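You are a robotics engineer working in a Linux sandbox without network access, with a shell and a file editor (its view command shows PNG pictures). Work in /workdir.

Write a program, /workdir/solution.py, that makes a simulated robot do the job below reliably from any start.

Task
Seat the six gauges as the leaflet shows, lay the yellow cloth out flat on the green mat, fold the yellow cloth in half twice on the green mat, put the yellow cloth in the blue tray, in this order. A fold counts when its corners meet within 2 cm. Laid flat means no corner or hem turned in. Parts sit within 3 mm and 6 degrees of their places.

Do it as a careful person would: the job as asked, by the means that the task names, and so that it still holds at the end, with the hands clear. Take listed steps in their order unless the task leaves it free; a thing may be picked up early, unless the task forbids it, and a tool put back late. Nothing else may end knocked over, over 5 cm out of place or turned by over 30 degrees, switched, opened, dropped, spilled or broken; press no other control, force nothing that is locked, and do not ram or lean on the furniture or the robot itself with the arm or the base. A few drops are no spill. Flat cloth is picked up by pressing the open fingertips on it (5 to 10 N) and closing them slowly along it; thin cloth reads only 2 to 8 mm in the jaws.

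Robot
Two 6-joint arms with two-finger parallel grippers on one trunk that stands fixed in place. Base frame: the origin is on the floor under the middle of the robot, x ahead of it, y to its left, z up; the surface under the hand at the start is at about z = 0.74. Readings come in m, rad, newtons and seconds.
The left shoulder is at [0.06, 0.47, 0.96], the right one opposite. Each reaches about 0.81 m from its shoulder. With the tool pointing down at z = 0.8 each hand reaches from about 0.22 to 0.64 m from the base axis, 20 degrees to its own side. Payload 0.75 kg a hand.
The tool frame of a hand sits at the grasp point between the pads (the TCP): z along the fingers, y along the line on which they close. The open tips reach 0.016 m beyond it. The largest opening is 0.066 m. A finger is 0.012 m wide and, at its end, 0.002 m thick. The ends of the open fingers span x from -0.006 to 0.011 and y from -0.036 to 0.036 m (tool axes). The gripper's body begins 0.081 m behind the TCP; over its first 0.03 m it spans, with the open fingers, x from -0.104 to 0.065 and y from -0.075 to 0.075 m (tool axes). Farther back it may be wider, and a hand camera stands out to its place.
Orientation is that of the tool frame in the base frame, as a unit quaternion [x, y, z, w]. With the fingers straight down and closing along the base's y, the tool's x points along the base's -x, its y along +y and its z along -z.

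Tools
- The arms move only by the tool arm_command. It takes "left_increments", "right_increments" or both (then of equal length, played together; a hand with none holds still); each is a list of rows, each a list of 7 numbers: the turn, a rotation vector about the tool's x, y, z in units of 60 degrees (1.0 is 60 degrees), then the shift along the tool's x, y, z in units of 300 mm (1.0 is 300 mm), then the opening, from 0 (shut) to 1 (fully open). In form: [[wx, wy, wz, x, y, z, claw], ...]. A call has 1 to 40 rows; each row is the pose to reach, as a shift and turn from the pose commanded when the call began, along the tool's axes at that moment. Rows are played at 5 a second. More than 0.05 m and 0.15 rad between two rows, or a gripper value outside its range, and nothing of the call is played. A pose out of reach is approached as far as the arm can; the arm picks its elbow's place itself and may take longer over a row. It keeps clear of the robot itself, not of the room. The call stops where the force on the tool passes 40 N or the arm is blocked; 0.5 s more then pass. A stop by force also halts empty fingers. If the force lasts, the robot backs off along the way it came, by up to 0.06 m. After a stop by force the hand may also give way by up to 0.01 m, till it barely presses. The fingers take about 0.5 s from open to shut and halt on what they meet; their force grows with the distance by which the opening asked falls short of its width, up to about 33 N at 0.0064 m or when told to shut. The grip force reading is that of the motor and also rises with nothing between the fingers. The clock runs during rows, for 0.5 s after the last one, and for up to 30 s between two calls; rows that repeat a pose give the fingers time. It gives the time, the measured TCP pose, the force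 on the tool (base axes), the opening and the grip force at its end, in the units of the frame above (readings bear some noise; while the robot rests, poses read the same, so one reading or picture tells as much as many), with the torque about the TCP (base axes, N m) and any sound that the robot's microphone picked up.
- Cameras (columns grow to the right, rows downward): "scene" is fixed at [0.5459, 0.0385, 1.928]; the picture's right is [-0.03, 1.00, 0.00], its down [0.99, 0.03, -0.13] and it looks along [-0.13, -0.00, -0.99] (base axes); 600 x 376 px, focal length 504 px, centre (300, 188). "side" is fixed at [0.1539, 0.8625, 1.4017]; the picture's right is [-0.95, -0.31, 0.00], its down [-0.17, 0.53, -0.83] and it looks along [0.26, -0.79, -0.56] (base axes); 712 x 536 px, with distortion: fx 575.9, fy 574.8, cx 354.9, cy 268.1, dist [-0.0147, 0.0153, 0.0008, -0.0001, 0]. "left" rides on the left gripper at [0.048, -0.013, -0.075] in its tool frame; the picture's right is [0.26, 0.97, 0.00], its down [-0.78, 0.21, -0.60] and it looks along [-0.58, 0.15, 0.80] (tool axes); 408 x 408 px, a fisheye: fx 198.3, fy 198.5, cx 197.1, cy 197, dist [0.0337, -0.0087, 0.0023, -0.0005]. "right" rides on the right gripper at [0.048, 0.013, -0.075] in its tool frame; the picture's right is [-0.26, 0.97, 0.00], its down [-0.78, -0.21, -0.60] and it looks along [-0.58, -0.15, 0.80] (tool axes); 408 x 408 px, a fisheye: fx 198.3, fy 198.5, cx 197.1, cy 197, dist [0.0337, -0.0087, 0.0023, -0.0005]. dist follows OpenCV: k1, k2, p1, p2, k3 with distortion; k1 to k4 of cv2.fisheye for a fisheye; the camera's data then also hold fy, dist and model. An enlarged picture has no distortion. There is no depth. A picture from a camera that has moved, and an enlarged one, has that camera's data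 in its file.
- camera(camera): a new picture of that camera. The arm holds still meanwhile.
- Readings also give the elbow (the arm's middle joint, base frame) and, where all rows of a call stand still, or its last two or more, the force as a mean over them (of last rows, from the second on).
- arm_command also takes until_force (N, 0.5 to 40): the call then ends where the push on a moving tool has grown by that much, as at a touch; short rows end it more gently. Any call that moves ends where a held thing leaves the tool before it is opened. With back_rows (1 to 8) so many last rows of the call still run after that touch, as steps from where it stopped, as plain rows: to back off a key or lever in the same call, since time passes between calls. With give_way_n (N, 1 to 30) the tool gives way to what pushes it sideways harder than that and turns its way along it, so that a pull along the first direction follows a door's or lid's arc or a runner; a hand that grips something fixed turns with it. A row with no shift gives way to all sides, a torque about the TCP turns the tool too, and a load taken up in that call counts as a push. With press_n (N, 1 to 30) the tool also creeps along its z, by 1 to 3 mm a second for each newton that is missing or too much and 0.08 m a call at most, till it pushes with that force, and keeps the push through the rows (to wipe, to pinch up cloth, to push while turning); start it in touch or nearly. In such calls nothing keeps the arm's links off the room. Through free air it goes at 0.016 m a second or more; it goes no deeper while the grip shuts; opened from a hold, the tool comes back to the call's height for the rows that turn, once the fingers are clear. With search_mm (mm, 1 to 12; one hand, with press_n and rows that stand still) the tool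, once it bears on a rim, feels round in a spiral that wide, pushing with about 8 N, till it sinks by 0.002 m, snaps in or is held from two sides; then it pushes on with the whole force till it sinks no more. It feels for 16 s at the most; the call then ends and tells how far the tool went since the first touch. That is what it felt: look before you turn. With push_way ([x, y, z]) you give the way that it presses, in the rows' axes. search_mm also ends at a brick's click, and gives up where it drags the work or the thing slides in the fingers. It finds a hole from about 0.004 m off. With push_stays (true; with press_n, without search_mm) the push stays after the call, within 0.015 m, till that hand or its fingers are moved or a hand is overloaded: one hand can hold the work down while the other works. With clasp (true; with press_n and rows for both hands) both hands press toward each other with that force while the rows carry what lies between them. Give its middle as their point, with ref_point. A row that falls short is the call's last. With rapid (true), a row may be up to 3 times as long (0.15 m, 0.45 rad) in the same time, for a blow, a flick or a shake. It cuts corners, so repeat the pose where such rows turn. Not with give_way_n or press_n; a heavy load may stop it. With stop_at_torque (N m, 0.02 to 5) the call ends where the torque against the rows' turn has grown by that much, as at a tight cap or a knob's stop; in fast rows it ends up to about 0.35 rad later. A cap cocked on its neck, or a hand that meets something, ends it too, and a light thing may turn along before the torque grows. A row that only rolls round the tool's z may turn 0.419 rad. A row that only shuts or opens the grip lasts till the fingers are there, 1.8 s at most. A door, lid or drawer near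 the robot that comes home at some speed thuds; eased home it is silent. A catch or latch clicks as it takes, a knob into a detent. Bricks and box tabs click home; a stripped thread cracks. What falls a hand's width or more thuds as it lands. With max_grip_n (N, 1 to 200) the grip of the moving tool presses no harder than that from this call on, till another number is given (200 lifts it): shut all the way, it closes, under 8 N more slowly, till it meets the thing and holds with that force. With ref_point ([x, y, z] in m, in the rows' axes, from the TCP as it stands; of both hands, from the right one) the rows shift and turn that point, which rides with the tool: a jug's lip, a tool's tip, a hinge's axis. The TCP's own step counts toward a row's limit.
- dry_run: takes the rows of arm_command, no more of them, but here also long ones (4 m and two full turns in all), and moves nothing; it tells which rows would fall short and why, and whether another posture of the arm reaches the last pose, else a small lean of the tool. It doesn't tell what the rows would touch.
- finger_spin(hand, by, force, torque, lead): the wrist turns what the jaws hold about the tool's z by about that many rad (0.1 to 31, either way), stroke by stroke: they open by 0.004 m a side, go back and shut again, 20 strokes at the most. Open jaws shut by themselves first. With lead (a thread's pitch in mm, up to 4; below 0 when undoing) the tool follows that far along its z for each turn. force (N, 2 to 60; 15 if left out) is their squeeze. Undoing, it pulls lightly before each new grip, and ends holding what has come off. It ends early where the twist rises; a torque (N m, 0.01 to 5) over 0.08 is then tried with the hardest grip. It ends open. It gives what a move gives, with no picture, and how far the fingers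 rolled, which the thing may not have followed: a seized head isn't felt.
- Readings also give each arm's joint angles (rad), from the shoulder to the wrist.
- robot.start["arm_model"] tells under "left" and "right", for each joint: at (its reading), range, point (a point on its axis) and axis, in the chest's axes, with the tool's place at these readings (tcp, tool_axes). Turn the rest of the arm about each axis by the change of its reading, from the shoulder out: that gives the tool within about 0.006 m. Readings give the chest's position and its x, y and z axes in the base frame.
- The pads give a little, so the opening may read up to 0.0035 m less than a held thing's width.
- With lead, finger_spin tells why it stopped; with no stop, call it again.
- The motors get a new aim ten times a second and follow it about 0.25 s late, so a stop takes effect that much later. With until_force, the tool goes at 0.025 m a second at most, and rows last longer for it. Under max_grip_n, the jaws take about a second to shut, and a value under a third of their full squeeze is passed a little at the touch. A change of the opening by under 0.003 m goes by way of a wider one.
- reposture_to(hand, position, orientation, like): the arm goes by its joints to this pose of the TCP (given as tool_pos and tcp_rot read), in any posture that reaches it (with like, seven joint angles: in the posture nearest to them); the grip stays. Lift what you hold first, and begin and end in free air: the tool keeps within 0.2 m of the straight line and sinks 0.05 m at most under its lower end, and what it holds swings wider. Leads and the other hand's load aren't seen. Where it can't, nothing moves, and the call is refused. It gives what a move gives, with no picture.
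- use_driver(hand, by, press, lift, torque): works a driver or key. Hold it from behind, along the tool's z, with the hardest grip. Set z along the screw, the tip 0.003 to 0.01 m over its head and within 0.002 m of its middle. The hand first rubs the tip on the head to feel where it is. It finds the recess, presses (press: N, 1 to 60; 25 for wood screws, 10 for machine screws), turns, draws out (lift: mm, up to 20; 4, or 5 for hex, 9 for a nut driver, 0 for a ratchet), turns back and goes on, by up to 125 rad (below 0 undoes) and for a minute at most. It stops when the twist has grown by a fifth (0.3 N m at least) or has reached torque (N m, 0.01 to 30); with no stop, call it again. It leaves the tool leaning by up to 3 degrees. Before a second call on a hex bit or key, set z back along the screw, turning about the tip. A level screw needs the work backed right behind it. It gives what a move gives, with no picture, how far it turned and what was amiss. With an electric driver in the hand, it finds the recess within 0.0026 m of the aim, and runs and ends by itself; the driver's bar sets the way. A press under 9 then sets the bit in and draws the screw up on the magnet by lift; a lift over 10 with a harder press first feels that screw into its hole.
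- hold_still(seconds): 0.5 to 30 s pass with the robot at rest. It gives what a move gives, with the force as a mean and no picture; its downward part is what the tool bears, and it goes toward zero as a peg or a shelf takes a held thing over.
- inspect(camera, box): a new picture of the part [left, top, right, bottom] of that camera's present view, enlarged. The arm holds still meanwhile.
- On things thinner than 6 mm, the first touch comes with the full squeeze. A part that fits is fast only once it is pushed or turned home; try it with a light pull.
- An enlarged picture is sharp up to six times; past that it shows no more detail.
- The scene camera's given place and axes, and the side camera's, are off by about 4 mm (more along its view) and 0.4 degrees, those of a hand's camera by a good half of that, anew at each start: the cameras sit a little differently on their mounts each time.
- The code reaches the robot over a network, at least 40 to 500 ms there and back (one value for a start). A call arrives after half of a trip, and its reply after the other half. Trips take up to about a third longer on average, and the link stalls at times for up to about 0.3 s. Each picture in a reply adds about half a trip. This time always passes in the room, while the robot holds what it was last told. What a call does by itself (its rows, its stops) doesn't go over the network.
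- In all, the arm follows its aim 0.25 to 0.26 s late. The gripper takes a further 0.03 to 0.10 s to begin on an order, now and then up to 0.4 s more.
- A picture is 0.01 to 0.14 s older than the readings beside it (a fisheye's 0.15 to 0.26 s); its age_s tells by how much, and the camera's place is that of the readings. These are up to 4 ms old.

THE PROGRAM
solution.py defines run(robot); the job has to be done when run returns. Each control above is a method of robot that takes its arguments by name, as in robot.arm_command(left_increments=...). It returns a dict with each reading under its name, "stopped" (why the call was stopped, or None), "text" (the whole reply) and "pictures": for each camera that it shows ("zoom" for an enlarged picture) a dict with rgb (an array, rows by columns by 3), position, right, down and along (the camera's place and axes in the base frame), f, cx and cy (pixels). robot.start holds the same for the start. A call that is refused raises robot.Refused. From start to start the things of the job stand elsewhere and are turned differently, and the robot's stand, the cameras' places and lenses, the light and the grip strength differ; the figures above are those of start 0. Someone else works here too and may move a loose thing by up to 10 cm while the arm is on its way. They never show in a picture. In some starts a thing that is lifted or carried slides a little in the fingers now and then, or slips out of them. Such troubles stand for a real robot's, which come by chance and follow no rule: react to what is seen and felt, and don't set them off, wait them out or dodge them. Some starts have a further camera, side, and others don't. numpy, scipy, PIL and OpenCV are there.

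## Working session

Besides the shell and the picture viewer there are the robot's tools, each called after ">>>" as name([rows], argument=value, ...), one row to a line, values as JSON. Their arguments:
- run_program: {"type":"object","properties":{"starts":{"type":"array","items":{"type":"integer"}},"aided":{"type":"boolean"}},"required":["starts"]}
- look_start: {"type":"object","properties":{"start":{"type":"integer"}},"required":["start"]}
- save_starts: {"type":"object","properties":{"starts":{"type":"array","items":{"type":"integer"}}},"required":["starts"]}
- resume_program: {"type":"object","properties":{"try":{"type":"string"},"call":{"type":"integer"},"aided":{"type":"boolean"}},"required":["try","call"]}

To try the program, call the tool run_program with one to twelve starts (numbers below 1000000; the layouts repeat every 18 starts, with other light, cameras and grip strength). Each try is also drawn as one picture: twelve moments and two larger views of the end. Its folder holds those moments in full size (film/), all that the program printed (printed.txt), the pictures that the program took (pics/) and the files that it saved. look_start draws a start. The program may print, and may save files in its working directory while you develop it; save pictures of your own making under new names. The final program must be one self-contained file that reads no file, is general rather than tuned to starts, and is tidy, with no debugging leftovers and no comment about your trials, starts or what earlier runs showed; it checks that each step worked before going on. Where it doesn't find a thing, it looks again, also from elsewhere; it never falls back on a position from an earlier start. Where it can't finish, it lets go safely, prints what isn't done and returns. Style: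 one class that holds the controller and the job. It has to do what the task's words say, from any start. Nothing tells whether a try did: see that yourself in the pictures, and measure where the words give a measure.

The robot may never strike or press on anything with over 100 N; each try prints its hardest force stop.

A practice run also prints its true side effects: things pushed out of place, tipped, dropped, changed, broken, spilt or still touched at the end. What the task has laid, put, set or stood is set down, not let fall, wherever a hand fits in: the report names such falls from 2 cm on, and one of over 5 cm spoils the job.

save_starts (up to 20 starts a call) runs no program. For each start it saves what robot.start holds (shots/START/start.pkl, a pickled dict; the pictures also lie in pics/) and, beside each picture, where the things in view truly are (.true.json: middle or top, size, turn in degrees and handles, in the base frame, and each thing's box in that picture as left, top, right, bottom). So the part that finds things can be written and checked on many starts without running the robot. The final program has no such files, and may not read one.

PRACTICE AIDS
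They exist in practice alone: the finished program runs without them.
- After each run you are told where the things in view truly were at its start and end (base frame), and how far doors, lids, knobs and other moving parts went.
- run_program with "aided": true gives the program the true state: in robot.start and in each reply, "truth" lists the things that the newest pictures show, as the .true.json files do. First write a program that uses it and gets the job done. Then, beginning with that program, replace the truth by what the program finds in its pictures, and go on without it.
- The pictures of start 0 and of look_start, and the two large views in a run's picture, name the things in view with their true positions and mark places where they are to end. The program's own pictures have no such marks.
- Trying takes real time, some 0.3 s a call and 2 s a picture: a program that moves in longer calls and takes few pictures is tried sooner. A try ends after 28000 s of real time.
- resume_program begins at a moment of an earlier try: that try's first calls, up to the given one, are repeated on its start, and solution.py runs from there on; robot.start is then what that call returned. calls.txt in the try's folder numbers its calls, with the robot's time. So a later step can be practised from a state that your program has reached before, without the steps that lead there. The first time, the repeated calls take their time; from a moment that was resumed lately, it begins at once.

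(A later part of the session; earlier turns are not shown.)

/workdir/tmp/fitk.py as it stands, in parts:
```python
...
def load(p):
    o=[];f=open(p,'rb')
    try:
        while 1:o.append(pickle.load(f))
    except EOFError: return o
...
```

```bash
cd /workdir && cat exp/common.py; cat exp/e21.py; cat exp/e12.py
```

```text
def over(j,r=0.23,c=None,z=0.74):
    c=j.mat if c is None else c
    p=j.take('scene',at(c+r*np.array([[1,1],[1,-1],[-1,1],[-1,-1]]),z)); return p
def side(j,c,r=0.25):
    if 'side' not in j.frames:
        try: j.frames['side']=j.wrap_picture(j.robot.camera(camera='side')['pictures']['side'],'side')
        except Exception: j.frames['side']=None
    if j.frames['side'] is None: return
    px=j.project(j.frames['side'],np.asarray(c)+r*np.array(list(itertools.product([-.6,.6],[-1,1],[-1,1]))))
    return j.enlarge('side',np.clip(px.min(0),0,[690,510]),np.clip(px.max(0),20,[712,536]))
def tipzoom(j,h,r=0.045):
    p,A=j.pose(h); return j.take(h,p+(TIPS+r*np.array(list(itertools.product([-1,1],[-1.2,1.2],[0]))))@A.T)
def shot(j,name,pic):
    if pic is not None: cv2.imwrite(f'z_{j.robot._n:04d}_{name}.jpg',pic['rgb'][...,::-1])
def adopt(robot,path):
    j=restore(robot,path); j.reading=robot.start
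    for h in HANDS:
        j.claw[h]=j.opening(h)/MAX_OPENING if j.opening(h)>0.012 else 0
        j.resume(h,False)
    return j
def corners_of(j,cloth):
    """near-left, near-right, far-right, far-left"""
    O=cloth['outline']; ang=wrap(cv2.minAreaRect((O*1000).astype(np.float32))[2],90)
    return np.array([O[np.argmax(O@way(ang+d))] for d in (135,225,315,45)])
def report(j,name):
    cloth=j.look_at_cloth(); t=j.truth('yellow cloth'); C=corners_of(j,cloth)
    j.log('CLOTH',name,'area',cloth['area']/0.09,'sides',length(C-np.roll(C,1,0)),t and t['lies_open'],t and t['top_z'],t and np.array(t['own_corners'])[:,:2]-j.mat)
    cv2.imwrite(f'z_{j.robot._n:04d}_{name}.jpg',cloth['image'][...,::-1]); j.save_state(name)
    return cloth,C
def pinch_both(j,poses,op=0.05,force=6,lift=0.025,pics=False):
    H=list(poses); R={}
    for h in H:
        p=poses[h]; R[h]=[{'to':at(p['to'],0.90),'axes':p['axes'],'claw':op/MAX_OPENING},{'to':p['to']+UP*0.035}]
    j.move(**R)
    for h in H: j.locate(h); j.trim(h)
    j.move(pace=0.012,**{h:{'to':poses[h]['to']+UP*0.005} for h in H})
    push={'press_n':force,'push_way':unit(sum(-UP@poses[h]['axes'] for h in H)).tolist()}
    j.move(rest=0,options=push,**{h:{'rows':5} for h in H})
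    if pics:
        for h in H: shot(j,'pre'+h,tipzoom(j,h))
    try: j.move(rest=0,**{h:{'claw':0,'rows':3} for h in H})
    except Trouble: j.move(rest=0,**{h:{'claw':0} for h in H})
    try: j.move(pace=0.012,**{h:{'by':UP*lift} for h in H})
    except Trouble as e: j.log('lift',e)
    for h in H:
        place,axes=j.aim[h]; j.aim[h]=place+UP*(j.pose(h)[0]-j.goal[h][0]),axes
    j.log('PINCH',*[(j.opening(h),j.reading[h+'_finger_force']) for h in H])
    if pics:
        for h in H: shot(j,'pin'+h,tipzoom(j,h))
    return all(map(j.holds_cloth,H))
def near_poses(j,C,axis,ds,dh):
    P={}; Y={}
    for h,a,b in (('left',C[0],C[1]),('right',C[1],C[0])):
        e=heading(b-a); n=e+90*SIDE[h]; p=a+ds*way(e)+dh*way(n)
        cost,Y[h],P[h]=j.plan_pinch(h,p,[({'e':e,'n':n,'x':e-45*SIDE[h]+180,'d':e+45*SIDE[h]}[axis],0)])
        j.log('plan',h,cost,Y[h])
    return P,Y
def touch(j,h,p,yaw,force,claw=0.0,least=10,**more):
    p=at(p,MAT_Z); A=tool_axes(yaw,max(least,j.least_pitch(h,p+UP*0.012,yaw) or 0)); pose=j.tips_to(p,A)
    j.reach_over(h,pose['to']+UP*0.03,A,claw); j.locate(h); j.trim(h)
    j.move(pace=0.012,**{h:{'to':pose['to']+UP*0.005}})
    if force: j.press_down(h,force,**more)
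    return A
def stroke(j,h,a,b,force=2,claw=0.0,yaw=None):
    yaw=j.bearing(h,b) if yaw is None else yaw
    least=max(j.least_pitch(h,at(q,MAT_Z+0.012),yaw) or 0 for q in (a,b))
    A=touch(j,h,a,yaw,force,claw,max(10,least))
    j.move(pace=0.012,rest=0,options={'press_n':force,'push_way':(-UP@A).tolist()} if force else None,**{h:{'by':at(b-a,0)}})
    j.lift_off(h,0.04)
def grab_near(j,C,axis='n',ds=0.012,dh=0.010,op=0.05,pics=False):
    P,Y=near_poses(j,C,axis,ds,dh); turned=wrap(heading(C[0]-C[1])-90)
    if not pinch_both(j,P,op,pics=pics): j.let_go(*HANDS); return None
    L,R=j.tips('left'),j.tips('right')
    return {h:Y[h]-turned for h in HANDS},turned,(L+R)/2,length(L-R)
def glance(j,h,c,r=0.12,z=MAT_Z+0.002,name=None):
    pic=j.locate(h); pts=j.plane(np.asarray(c)[:2]-r,(int(2*r/MAP_STEP),)*2,z)
    im=j.mosaic([pic],pts); mask=j.cloth_mask(im,pts)
    if name:
        v=im.copy(); cv2.drawContours(v,cv2.findContours(mask.astype(np.uint8),0,1)[0],-1,(255,0,255)); cv2.imwrite(f'z_{j.robot._n:04d}_{name}.jpg',v[...,::-1])
    return pts[mask][:,:2]
def fold1(j,C,pics=False,**st):
    m=j.mat; g=grab_near(j,C,**st)
    if g is None: return
    yaws,turned,mid,span=g; span-=0.002
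    y=np.clip(0,m[1]-0.03,m[1]); X=lambda x,z: np.array([m[0]+x,y,z])
    x0=-0.185; c=X(x0,1.07)
    j.move(pace=0.03,rest=3,**j.abreast([mid+[0.02,0,0.1],mid+[0.04,0,0.22],at(mid+[0.02,0,0],1.07),c],span,yaws,[turned*0.67,turned*0.33,0,0]))
    j.move(pace=0.02,rest=1,**j.abreast([X(x0+0.025,1.025),X(x0+0.09,0.95),X(x0+0.17,0.87),X(x0+0.12,0.85)],span,yaws))
    for k in range(2):
        B={}
        for h in HANDS:
            p=glance(j,h,[m[0]+x0+0.06,y+0.15*SIDE[h]],name=pics and 'g'+h); B[h]=p[np.argmax(p@[-1,SIDE[h]])]
        j.take('scene'); j.log('B',B['left']-m,B['right']-m,'T',np.array(j.truth('yellow cloth')['own_corners'])-at(m,0))
        t=wrap(heading(B['left']-B['right'])-90); c=(B['left']+B['right'])/2+0.012*way(t)
        j.move(pace=0.015,rest=1,**j.abreast([at(c+0.03*way(t),0.79)] if k==0 else [at(c+0.005*way(t),0.765),at(c,0.753)],span,yaws,[t]*(k+1)))
    j.let_go(*HANDS)
def fold2(j,C,dh=0.010,op=0.05,pics=False,over_=0.0,endz=0.757):
    E={'left':(C[0]+C[3])/2,'right':(C[1]+C[2])/2}
    h=min(HANDS,key=lambda h:length(E[HANDS[h=='left']]-[0.06,0.47*SIDE[h]])); a,b=E[h],E[HANDS[h=='left']]; d=unit(b-a)
    cost,yaw,pose=j.plan_pinch(h,a+dh*d,[(heading(d),0)]); j.log('F2',h,cost,yaw)
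    if not pinch_both(j,{h:pose},op,pics=pics): j.let_go(h); return
    L=length(b-a); W=lambda s,z:(lambda p:j.tips_to(p,j.leaning(h,p,yaw)))(at(a+s*d,z))
    j.move(pace=0.02,rest=1,**{h:[W(0.05,0.82),W(0.15,0.875)]})
    if pics: shot(j,'mid',side(j,at((a+b)/2,0.8),0.17))
    j.move(pace=0.02,rest=1,**{h:[W(0.23,0.83),W(L-0.02,0.79)]})
    if pics: shot(j,'low',side(j,at((a+b)/2,0.8),0.17)); shot(j,'low',j.take(h))
    j.move(pace=0.015,rest=1,**{h:[W(L+over_,endz)]})
    if pics: shot(j,'end',side(j,at((a+b)/2,0.8),0.17)); shot(j,'end',j.take(h))
    j.let_go(h)
def edge_point(cloth,a,b):
    """the outline's point half way between two corners"""
    O=cloth['outline']; d=unit(b-a); s=(O-(a+b)/2)@d; n=np.abs((O-(a+b)/2)@[-d[1],d[0]])
    return O[np.argmin(np.abs(s)*10+n)]
def drape(j,cloth,A,B,axis,ins,op,pics=False):
    """A: left point, B: right point"""
    P={}; Y={}; d=unit(B-A); turned=wrap(heading(A-B)-90)
    for h,p in (('left',A+ins*d),('right',B-ins*d)):
        cost,Y[h],P[h]=j.plan_pinch(h,p,[(heading(d)+axis,0)]); j.log('plan',h,cost,Y[h])
    j.log('gap',j.hand_gap([(P[h]['to'],P[h]['axes']) for h in HANDS]))
    if not pinch_both(j,P,op,pics=pics): j.let_go(*HANDS); return None
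    L,R=j.tips('left'),j.tips('right')
    return {h:Y[h]-turned for h in HANDS},turned,(L+R)/2,length(L-R)
def dfold1(j,cloth,C,ins=0.011,op=0.03,pics=False):
    m=j.mat; g=drape(j,cloth,edge_point(cloth,C[0],C[3]),edge_point(cloth,C[1],C[2]),90,ins,op,pics)
    if g is None: return
    yaws,turned,mid,span=g; span-=0.002
    y=np.clip(0,m[1]-0.03,m[1]); X=lambda x,z: np.array([m[0]+x,y,z])
    j.move(pace=0.025,rest=3,**j.abreast([at(mid,0.9),X(0.08,0.925)],span,yaws,[turned,0]))
    if pics: shot(j,'hang',side(j,X(0.08,0.85),0.18))
    j.move(pace=0.02,rest=1,**j.abreast([X(0.05,0.89),X(-0.03,0.83),X(-0.11,0.775),X(-0.16,0.753)],span,yaws))
    if pics:
        shot(j,'end',side(j,X(-0.1,0.76),0.15))
        for h in HANDS: shot(j,'end'+h,j.take(h))
    j.let_go(*HANDS)

def dfold2(j,cloth,C,ins=(0.014,0.011),op=0.05,axis=(60,15),pics=False):
    m=j.mat; near,far=edge_point(cloth,C[0],C[1]),edge_point(cloth,C[2],C[3]); d=unit(near-far)
    A,B=far+ins[0]*d,near-ins[1]*d; P={}; Y={}; turned=wrap(heading(A-B)-90)
    for h,p in (('left',A),('right',B)):
        Y[h]=heading(A-B)-SIDE[h]*axis[h=='right']
        pitch=max(33,j.least_pitch(h,at(p,0.755),Y[h])); P[h]=j.tips_to(at(p,MAT_Z),tool_axes(Y[h],pitch)); j.log('plan',h,Y[h],pitch)
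    j.log('gap',j.hand_gap([(P[h]['to'],P[h]['axes']) for h in HANDS]))
    if not pinch_both(j,P,op,pics=pics): j.let_go(*HANDS); return None
    L,R=j.tips('left'),j.tips('right'); mid=(L+R)/2; span=length(L-R)-0.002
    W=lambda dy,z: {h:{'to':P[h]['to']+[0,dy,z-MAT_Z]} for h in HANDS}
    R=lambda *w: {h:[x[h] for x in w] for h in HANDS}
    j.move(pace=0.025,rest=3,**R(W(0,0.9),W(0.08,0.925)))
    if pics: shot(j,'hang',side(j,mid+[0,0.08,0.08],0.18))
    j.move(pace=0.02,rest=1,**R(W(0.05,0.89),W(-0.01,0.84),W(-0.07,0.78),W(-0.11,0.756)))
    if pics:
        shot(j,'end',side(j,mid,0.15))
        for h in HANDS: shot(j,'end'+h,j.take(h))
    j.let_go(*HANDS)
def dry(j,*steps):
    call={}
    for h in steps[0]:
        p,A=j.aim[h]; call[h+'_increments']=[np.r_[turn_of(A.T@s[h]['axes'])/(np.pi/3),(s[h]['to']-p)@A/0.3,s[h].get('claw',0.8)].tolist() for s in steps]
    return j.robot.dry_run(**call)
def hem_pose(j,h,hem,out,yaw,pitch,op,tilt,lead=0.006):
    """outer fingertip on the mat, lead outside the hem"""
    o=at(way(out),0); A=turn(np.cross(UP,o)*np.radians(tilt))@tool_axes(yaw,pitch)
    y=A[:,1]*np.sign(A[:,1]@o)
    return j.tips_to(at(hem,MAT_Z)+lead*o-y*op/2,A),y
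def pinch_hems(j,P,Y,op,force,shift,pics=False):
    H=list(P)
    j.move(**{h:[{'to':at(P[h]['to'],0.90),'axes':P[h]['axes'],'claw':op/MAX_OPENING},{'to':P[h]['to']+UP*0.035}] for h in H})
    for h in H: j.locate(h); j.trim(h)
    j.move(pace=0.012,**{h:{'to':P[h]['to']+UP*0.005} for h in H})
    j.move(rest=0,options={'press_n':force,'push_way':unit(sum(-UP@P[h]['axes'] for h in H)).tolist()},**{h:{'rows':5} for h in H})
    for h in H: j.log('roterr',h,np.degrees(turn_of(j.pose(h)[1]@P[h]['axes'].T)))
    if pics:
        for h in H: shot(j,'pre'+h,tipzoom(j,h))
    end={h:j.goal[h][0]-at(Y[h],0)*op/2*shift[h]+UP*Y[h][2]*op/2 for h in H}
    try: j.move(rest=0,**{h:{'claw':0,'rows':6,'to':end[h]} for h in H})
    except Trouble: j.move(rest=0,**{h:{'claw':0} for h in H})
    j.move(rest=0,**{h:{'claw':0} for h in H})
    if pics:
        for h in H: shot(j,'shut'+h,tipzoom(j,h))
    try: j.move(pace=0.012,**{h:{'by':UP*0.045} for h in H})
    except Trouble as e: j.log('lift',e)
    for h in H:
        place,axes=j.aim[h]; j.aim[h]=place+UP*(j.pose(h)[0]-j.goal[h][0]),axes
    j.log('PINCH',*[(j.opening(h),j.reading[h+'_finger_force']) for h in H])
    if pics:
        for h in H: shot(j,'pin'+h,tipzoom(j,h))
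    return all(map(j.holds_cloth,H))
def within_reach(j,h,point,axes):
    across=at(way(j.bearing(h,point)-90),0)
    for lean in sorted(range(-30,91),key=abs):
        pose=j.tips_to(point,turn(across*np.radians(lean))@axes); d,b=j.stretch(h,pose['to'],pose['axes'])
        if d<0.56 and 0.4<b<2.0: return pose
    raise Trouble(f'reach {h} {point}')
def hold(j,slack=0.002):
    L,R=j.tips('left'),j.tips('right'); t=wrap(heading(L-R)-90)
    return dict(mid=(L+R)/2,t=t,span=length(L-R)-slack,axes={h:turn(-UP*np.radians(t))@j.goal[h][1] for h in HANDS})
def routes(j,g,path):
    return {h:[within_reach(j,h,np.array(p[:3])+at(way(90+p[3]),0)*SIDE[h]*g['span']/2,turn(UP*np.radians(p[3]))@g['axes'][h]) for p in path] for h in HANDS}
def pinch2(j,P,op,force=7,sweep=None,pics=False,lift=0.02):
    """sweep: per hand shift while closing"""
    H=list(P); sweep=sweep or {h:np.zeros(3) for h in H}
    j.move(**{h:[{'to':at(P[h]['to'],0.90),'axes':P[h]['axes'],'claw':op/MAX_OPENING},{'to':P[h]['to']+UP*0.035}] for h in H})
    for h in H: j.locate(h); j.trim(h)
    j.move(pace=0.012,**{h:{'to':P[h]['to']+UP*0.005} for h in H})
    j.move(rest=0,options={'press_n':force,'push_way':unit(sum(-UP@P[h]['axes'] for h in H)).tolist()},**{h:{'rows':5} for h in H})
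    if pics:
        for h in H: shot(j,'pre'+h,tipzoom(j,h))
    for step in ({h:{'claw':0.16,'rows':5,'by':sweep[h]*(1-0.16*MAX_OPENING/op)} for h in H},{h:[{'claw':0.08,'by':UP*0.004},{'claw':0,'by':UP*0.002}] for h in H}):
        try: j.move(rest=0,**step)
        except Trouble as e: j.log('close',e)
    try: j.move(pace=0.012,**{h:[{'claw':0},{'by':UP*lift}] for h in H})
    except Trouble as e: j.log('lift',e)
    for h in H:
        place,axes=j.aim[h]; j.aim[h]=place+UP*(j.pose(h)[0]-j.goal[h][0]),axes
    j.log('PINCH',*[(j.opening(h),j.reading[h+'_finger_force']) for h in H])
    if pics:
        for h in H: shot(j,'pin'+h,tipzoom(j,h))
    return all(map(j.holds_cloth,H))
def dfold1(j,cloth,C,ins=0.011,op=0.055,pics=False,t1=85):
    m=j.mat; A,B=edge_point(cloth,C[0],C[3]),edge_point(cloth,C[1],C[2]); d=unit(B-A); P={}
    for h,p in (('left',A+ins*d),('right',B-ins*d)): P[h]=j.plan_pinch(h,p,[(heading(d)+90,0)])[2]
    if not pinch2(j,P,op,pics=pics): j.let_go(*HANDS); return
    g=hold(j); e=np.array([m[0]-0.035,max(-0.135,m[1]-0.15)]); X=lambda s,z:(*(e+s*way(t1)),z,t1)
    j.move(pace=0.025,rest=3,**routes(j,g,[(*g['mid'][:2],0.9,g['t']),(*g['mid'][:2],0.93,t1/3),(*(e+0.17*way(t1)),0.93,t1*2/3),X(0.2,0.915)]))
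    if pics: shot(j,'hang',side(j,at(e,0.85),0.2))
    j.move(pace=0.02,rest=1,**routes(j,g,[X(0.17,0.875),X(0.1,0.82),X(0.04,0.775),X(0,0.753)]))
    if pics: shot(j,'end',side(j,at(e,0.76),0.17))
    j.let_go(*HANDS)
def zfold2(j,cloth,C,op=0.042,tilt=8,ins=0.014,pics=False):
    m=j.mat; P={}; S={}; d=unit(C[1]-C[0]); out=heading(d)-90
    for h,a in (('left',C[0]+ins*d),('right',C[1]-ins*d)):
        P[h],y=hem_pose(j,h,a,out,heading(d*SIDE[h]),32,op,tilt); S[h]=-at(y,0)*op/2+UP*y[2]*op/2
    j.log('gap',j.hand_gap([(P[h]['to'],P[h]['axes']) for h in HANDS]))
    if not pinch2(j,P,op,sweep=S,pics=pics): j.let_go(*HANDS); return
    g=hold(j); y=np.clip(-0.03,m[1]-0.1,m[1]+0.1); X=lambda x,z:(m[0]+x,y,z,0); x0=-0.185; mid=g['mid']
    j.move(pace=0.03,rest=3,**routes(j,g,[(*(mid+[0.02,0,0.1]),g['t']),(*(mid+[0.04,0,0.22]),g['t']/2),X(-0.13,1.05),X(x0,1.04)]))
    if pics: shot(j,'hang',side(j,X(x0,0.9)[:3],0.2))
    j.move(pace=0.02,rest=1,**routes(j,g,[X(x0+0.03,1.0),X(x0+0.1,0.94),X(x0+0.20,0.865),X(x0+0.17,0.85)]))
    if pics: shot(j,'top',side(j,X(x0+0.1,0.8)[:3],0.17))
    for k in range(2):
        B={}
        for h in HANDS:
            p=glance(j,h,[m[0]+x0+0.1,y+0.075*SIDE[h]],name=pics and 'g'+h); B[h]=p[np.argmax(p@[-1,SIDE[h]])]
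        j.take('scene'); j.log('B',B['left']-m,B['right']-m,'T',np.array(j.truth('yellow cloth')['own_corners'])-at(m,0))
        t=wrap(heading(B['left']-B['right'])-90); c=(B['left']+B['right'])/2+0.018*way(t)
        j.move(pace=0.015,rest=1,**routes(j,g,[(*(c+0.03*way(t)),0.79,t)] if k==0 else [(*(c+0.005*way(t)),0.768,t),(*c,0.757,t)]))
    j.let_go(*HANDS)
def run(robot):
    j=adopt(robot,'/workdir/runs/029_start11/state_n4.pkl')
    cloth,C=report(j,'a'); m=j.mat
    dfold1(j,cloth,C,pics=True)
    cloth,C=report(j,'b'); shot(j,'b',side(j,at(cloth['middle'],0.75),0.15))
    zfold2(j,cloth,C,pics=True)
    cloth,C=report(j,'c'); shot(j,'c',side(j,at(cloth['middle'],0.75),0.1))
def grips(j,cloth,aid=True):
    tips=j.find_tips(cloth); O=cloth['outline']; t=j.truth('yellow cloth')
    if aid and t:
        k=np.array(t['own_corners'])
        for tip in tips: tip['odds']=0.9 if length(k[:,:2]-tip['at']).min()<0.015 else 0.1
    out=list(tips)
    for i in range(0,len(O)-10,25):
        if all(abs(wrap(i-tip['index'],len(O)))>20 for tip in tips):
            a,b=O[(i+15)%len(O)]-O[i],O[i]-O[i-15]
            if abs(wrap(heading(a)-heading(b)))<30: out.append(dict(at=O[i],index=i,inward=heading(a+b)+90,sharp=False,odds=0.0))
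    return out
def pinch_plan(j,h,g,other,st):
    if not g['sharp']: return j.plan_pinch(h,g['at']+0.01*way(g['inward']),[(g['inward'],0)])
    e,n=sorted([g['inward']+45,g['inward']-45],key=lambda v:abs(wrap(v-heading(other-g['at']))))
    p=g['at']+st['ds']*way(e)+st['dh']*way(n)
    return j.plan_pinch(h,p,[(e,0),(g['inward']+90,5),(g['inward'],15),(n,15)] if st['axis']=='any' else [({'e':e,'x':g['inward']+90,'n':n}[st['axis']],0)])
def choose(j,cloth,G,styles):
    N=len(cloth['outline']); C=[]
    for a,b in itertools.permutations(G,2):
        d=length(a['at']-b['at']); turned=wrap(heading(a['at']-b['at'])-90)
        if not 0.14<d<0.325 or abs(turned)>100 or max(a['odds'],b['odds'])==0: continue
        arc=abs(wrap(a['index']-b['index'],N))*MAP_STEP
        v=1.5*max(a['odds'],b['odds'])+min(a['odds'],b['odds'])+0.2*(a['sharp']+b['sharp'])+2*min(d,0.3)/0.3-min(1.5,8*(arc/d-1))-abs(turned)/300-(a['at']+b['at'])[0]
        C.append((v,a,b))
    best=(-np.inf,)
    for v,a,b in sorted(C,key=lambda c:-c[0])[:40]:
        if v<best[0]: break
        P={'left':pinch_plan(j,'left',a,b['at'],styles['left'])}
        if P['left'][1] is None: continue
        P['right']=pinch_plan(j,'right',b,a['at'],styles['right'])
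        if P['right'][1] is None: continue
        v-=(P['left'][0]+P['right'][0])/150
        if v>best[0] and j.hand_gap([(P[h][2]['to'],P[h][2]['axes']) for h in HANDS])>0.025: best=v,a,b,P
    return best
def lay(j,turned,yaws,endz,pics,slack=0.0):
    m=j.mat; y=np.clip(0,m[1]-0.03,m[1]); L,R=j.tips('left'),j.tips('right'); span=min(length(L-R)-0.005,0.25); mid=(L+R)/2
    c=np.array([max(0.3,m[0]-0.15),y,HANG_Z])
    j.move(pace=0.035,**j.abreast([at(mid,0.84),at(0.7*mid+0.3*c,0.93),at(0.3*mid+0.7*c,1.02),c],span,yaws,[turned,turned*0.67,turned*0.33,0]))
    span=j.tauten(c,span,yaws)-slack
    if not all(map(j.holds_cloth,HANDS)): j.log('LOST',j.opening('left'),j.opening('right'))
    for far in m[0]+np.arange(0.16,0.05,-0.01):
        try: end=j.abreast([np.array([far,y,endz])],span,yaws)
        except Trouble: continue
        if all(e[0]['axes'][2,2]<-0.68 and j.clearance(e[0]['to'],e[0]['axes'],0.033,j.around)>0.008 for e in end.values()): break
    start=max(0.24,far-0.39); j.log('LAY far',far-m[0],'start',start-m[0],'span',span,'endz',endz,yaws['left'],yaws['right'])
    X=lambda x,z: np.array([x,y,z])
    j.move(pace=0.025,rest=4,**j.abreast([X(start,1.05)],span,yaws))
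    if pics: shot(j,'hang',side(j,X(start,0.92),0.2))
    j.move(pace=0.022,rest=1,**j.abreast([X(start+0.03,1.02),X(start+0.12,0.93),X(far-0.12,0.81),X(far-0.05,endz+0.015),X(far,endz)],span,yaws))
    if pics:
        shot(j,'end',side(j,X(far-0.03,0.76),0.13))
        for h in HANDS: shot(j,'end'+h,tipzoom(j,h))
    j.let_go(*HANDS)
def run(robot):
    j=Job(Spy(robot)); j.log('go'); j.survey(); j.calibrate(); m=j.mat; rng=np.random.default_rng(int(robot.start['left_tool_pos'][0]*1e5))
    j.look_at_gauges(j.tiles)
    for n in range(9):
      try:
        cloth=j.look_at_cloth(); t=j.truth('yellow cloth'); j.log('CLOTH',n,'area',cloth['area']/0.09,t and t['lies_open'],t and t['top_z']); j.save_state(f'n{n}')
        G=grips(j,cloth); fine=cloth['area']>0.072
        styles={h:dict(axis=str(rng.choice(['e','e','x'])),dh=rng.choice([.003,.007,.012]),ds=rng.choice([.004,.009,.014]),op=rng.choice([.04,.05,.06])) if fine else dict(axis='any',dh=.011,ds=.012,op=.05) for h in HANDS}
        best=choose(j,cloth,G,styles)
        if len(best)>1:
            v,a,b,P=best; turned=wrap(heading(a['at']-b['at'])-90); j.log('TWO',v,a['odds'],b['odds'],'d',length(a['at']-b['at']),'turned',turned,[round(wrap(P[h][1]+90-c['inward'],180)) for h,c in zip(HANDS,(a,b))],*[' '.join(map(str,s.values())) for s in styles.values()])
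            j.dump('pair',a=a['at'],b=b['at'],styles=styles)
            ok=True
            for h,g in zip(HANDS,(a,b)):
                pose=P[h][2]
                ok=j.pinch(h,pose,styles[h]['op']) or j.pinch(h,dict(pose,to=pose['to']+at(0.008*way(g['inward']),0)),0.06)
                if not ok: break
                if fine: shot(j,'pin'+h,tipzoom(j,h))
            if not ok: j.let_go(*HANDS); continue
            lay(j,turned,{h:P[h][1]-turned for h in HANDS},rng.choice([0.749,0.757,0.765]),fine)
        else:
            bycorner=rng.random()<0.5
            plans=[(pinch_plan(j,h,g,cloth['middle'],dict(axis='any',dh=.012,ds=.012)),h,g) for g in G for h in HANDS if abs(g['at'][1]-0.47*SIDE[h])<0.6]
            (cost,yaw,pose),h,g=min(plans,key=lambda v:0.3*v[0][0]+(-50 if bycorner else 50)*v[2]['odds']); j.log('ONE',h,g['odds'],cost)
            j.dump('pair',a=g['at'],b=g['at'],styles=None)
            if not j.pinch(h,pose): j.let_go(h); continue
            j.trail(h,yaw)
      except Trouble as e:
        j.log('TROUBLE',e)
        with contextlib.suppress(Trouble): j.let_go(*HANDS)
    cloth=j.look_at_cloth(); t=j.truth('yellow cloth'); j.log('CLOTH',9,'area',cloth['area']/0.09,t and t['lies_open'],t and t['top_z']); j.save_state('end')
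```

```bash
cd /workdir && cat tmp/off.py; cat zs.py; cat cl.py; cat runs/044_start11/printed.txt | tail -20; python3 - <<'E'
import json,glob
t=json.load(open(sorted(glob.glob('shots/0/pics/*scene*.true.json'))[0]))
for x in (t if isinstance(t,list) else t.get('things',[])):
    if 'cloth' in x['name'] or 'tray' in x['name']: print(x)
E
```

```text
import pickle,sys,numpy as np,cv2,json,glob,time
sys.path.insert(0,'/workdir')
from dev import *
from PIL import Image
def blank(quiet=False):
    j=Job.__new__(Job); j.__dict__.update(pickle.load(open('/workdir/runs/019_start1/state_n0.pkl','rb'))); j.seated=[]
    j.log=(lambda *a: 0) if quiet else (lambda *a: print(*[np.round(v,2) if isinstance(v,(np.ndarray,float)) else v for v in a])); j.dump=lambda *a,**k:0; j.robot=type('R',(),{'_last':{}}); return j
def L(f): return pickle.load(open(f,'rb'))
def show(ims,cols,w=None,name='sheet'):
    ims=[np.asarray(i) if np.ndim(i)==3 else np.dstack([np.clip(np.asarray(i,float)*255,0,255).astype(np.uint8)]*3) for i in ims]
    if w: ims=[cv2.resize(i,(w,int(i.shape[0]*w/i.shape[1])),interpolation=cv2.INTER_AREA if w<i.shape[1] else cv2.INTER_CUBIC) for i in ims]
    H=max(i.shape[0] for i in ims); W=max(i.shape[1] for i in ims); T=np.zeros((H*-(-len(ims)//cols),W*cols,3),np.uint8)
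    for n,i in enumerate(ims): T[n//cols*H:n//cols*H+i.shape[0],n%cols*W:n%cols*W+i.shape[1]]=i
    Image.fromarray(T).save(f'/workdir/tmp/{name}.png')
"""zs.py RUNGLOB [cols] [w] [pattern]: sheet of z_*.jpg shots"""
import sys; sys.path.insert(0,'/workdir/tmp')
from off import *
a=sys.argv+[None]*4
F=sorted(glob.glob(f'/workdir/runs/{a[1]}*/z_*{a[4] or ""}*')); ims=[]
w=int(a[3] or 300)
for f in F:
    i=np.array(Image.open(f)); i=cv2.resize(i,(w,int(i.shape[0]*w/i.shape[1])),interpolation=cv2.INTER_AREA); cv2.putText(i,f.split('start')[1].split('/')[0]+':'+f.split('z_')[-1][:-4].lstrip('0'),(2,12),0,0.45,(255,255,255),1); ims.append(i)
show(ims,int(a[2] or 6))
"""cl.py RUN [cols] [w]: sheet of the cloth views of a run, one row a start"""
import sys,glob,pickle,numpy as np,cv2
from PIL import Image
w=int(sys.argv[2]) if len(sys.argv)>2 else 150
rows=[]
for d in sorted(glob.glob(f'/workdir/runs/{sys.argv[1]}*')):
    r=[]
    for f in sorted(glob.glob(d+'/d_*_cloth.pkl')):
        D=pickle.load(open(f,'rb')); c=D['cloth']; im=c['image'].copy()
        if D['truth']:
            for k in D['truth']['own_corners']: cv2.circle(im,tuple(((np.array(k[:2])-c['origin'])[::-1]*1000).astype(int).tolist()),9,(255,0,255),2)
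        T=np.full((440,440,3),60,np.uint8); im=im[:440,:440]; T[:im.shape[0],:im.shape[1]]=im
        T=cv2.resize(T,(w,w),interpolation=cv2.INTER_AREA); cv2.putText(T,d.split('start')[1]+':'+f.split('_')[-2].lstrip('0'),(2,w-4),0,0.4,(255,255,255),1); r.append(T)
    if r: rows.append(r)
n=int(sys.argv[3]) if len(sys.argv)>3 else max(map(len,rows))
rows=[r[i:i+n] for r in rows for i in range(0,len(r),n)]
Image.fromarray(np.vstack([np.hstack(r+[np.zeros((w,w,3),np.uint8)]*(n-len(r))) for r in rows])).save('/workdir/tmp/sheet.png')
Traceback (most recent call last):
  File "solution.py", line 1690, in run
    dfold1(j,cloth,C,pics=True)
    ~~~~~~^^^^^^^^^^^^^^^^^^^^^
  File "solution.py", line 1663, in dfold1
    j.move(pace=0.025,rest=3,**routes(j,g,[(*g['mid'][:2],0.9,g['t']),(*g['mid'][:2],0.93,t1/3),(*(e+0.17*way(t1)),0.93,t1*2/3),X(0.2,0.915)]))
                               ~~~~~~^^^^^^^^^^^^^^^^^^^^^^^^^^^^^^^^^^^^^^^^^^^^^^^^^^^^^^^^^^^^^^^^^^^^^^^^^^^^^^^^^^^^^^^^^^^^^^^^^^^^^^^^^
  File "solution.py", line 1637, in routes
    return {h:[within_reach(j,h,np.array(p[:3])+at(way(90+p[3]),0)*SIDE[h]*g['span']/2,turn(UP*np.radians(p[3]))@g['axes'][h]) for p in path] for h in HANDS}
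               ~~~~~~~~~~~~^^^^^^^^^^^^^^^^^^^^^^^^^^^^^^^^^^^^^^^^^^^^^^^^^^^^^^^^^^^^^^^^^^^^^^^^^^^^^^^^^^^^^^^^^^^^^^^^^^^
  File "solution.py", line 1632, in within_reach
    raise Trouble(f'reach {h} {point}')
<run_path>.Trouble: reach right [0.57632941 0.05251447 0.915     ]
{'name': 'yellow cloth', 'centre': [0.371, -0.418, 0.763], 'corners': [[0.286, -0.414, 0.754], [0.326, -0.487, 0.742], [0.44, -0.466, 0.757], [0.435, -0.321, 0.741]], 'top_z': 0.803, 'own_corners': [[0.286, -0.414, 0.754], [0.326, -0.487, 0.742], [0.335, -0.472, 0.775], [0.435, -0.321, 0.741]], 'lies_open': 0.2, 'box': [77, 139, 148, 209]}
{'name': 'cloth tray', 'top': [0.586, -0.365, 0.744], 'size': [0.202, 0.202], 'yaw': -90.0}
```

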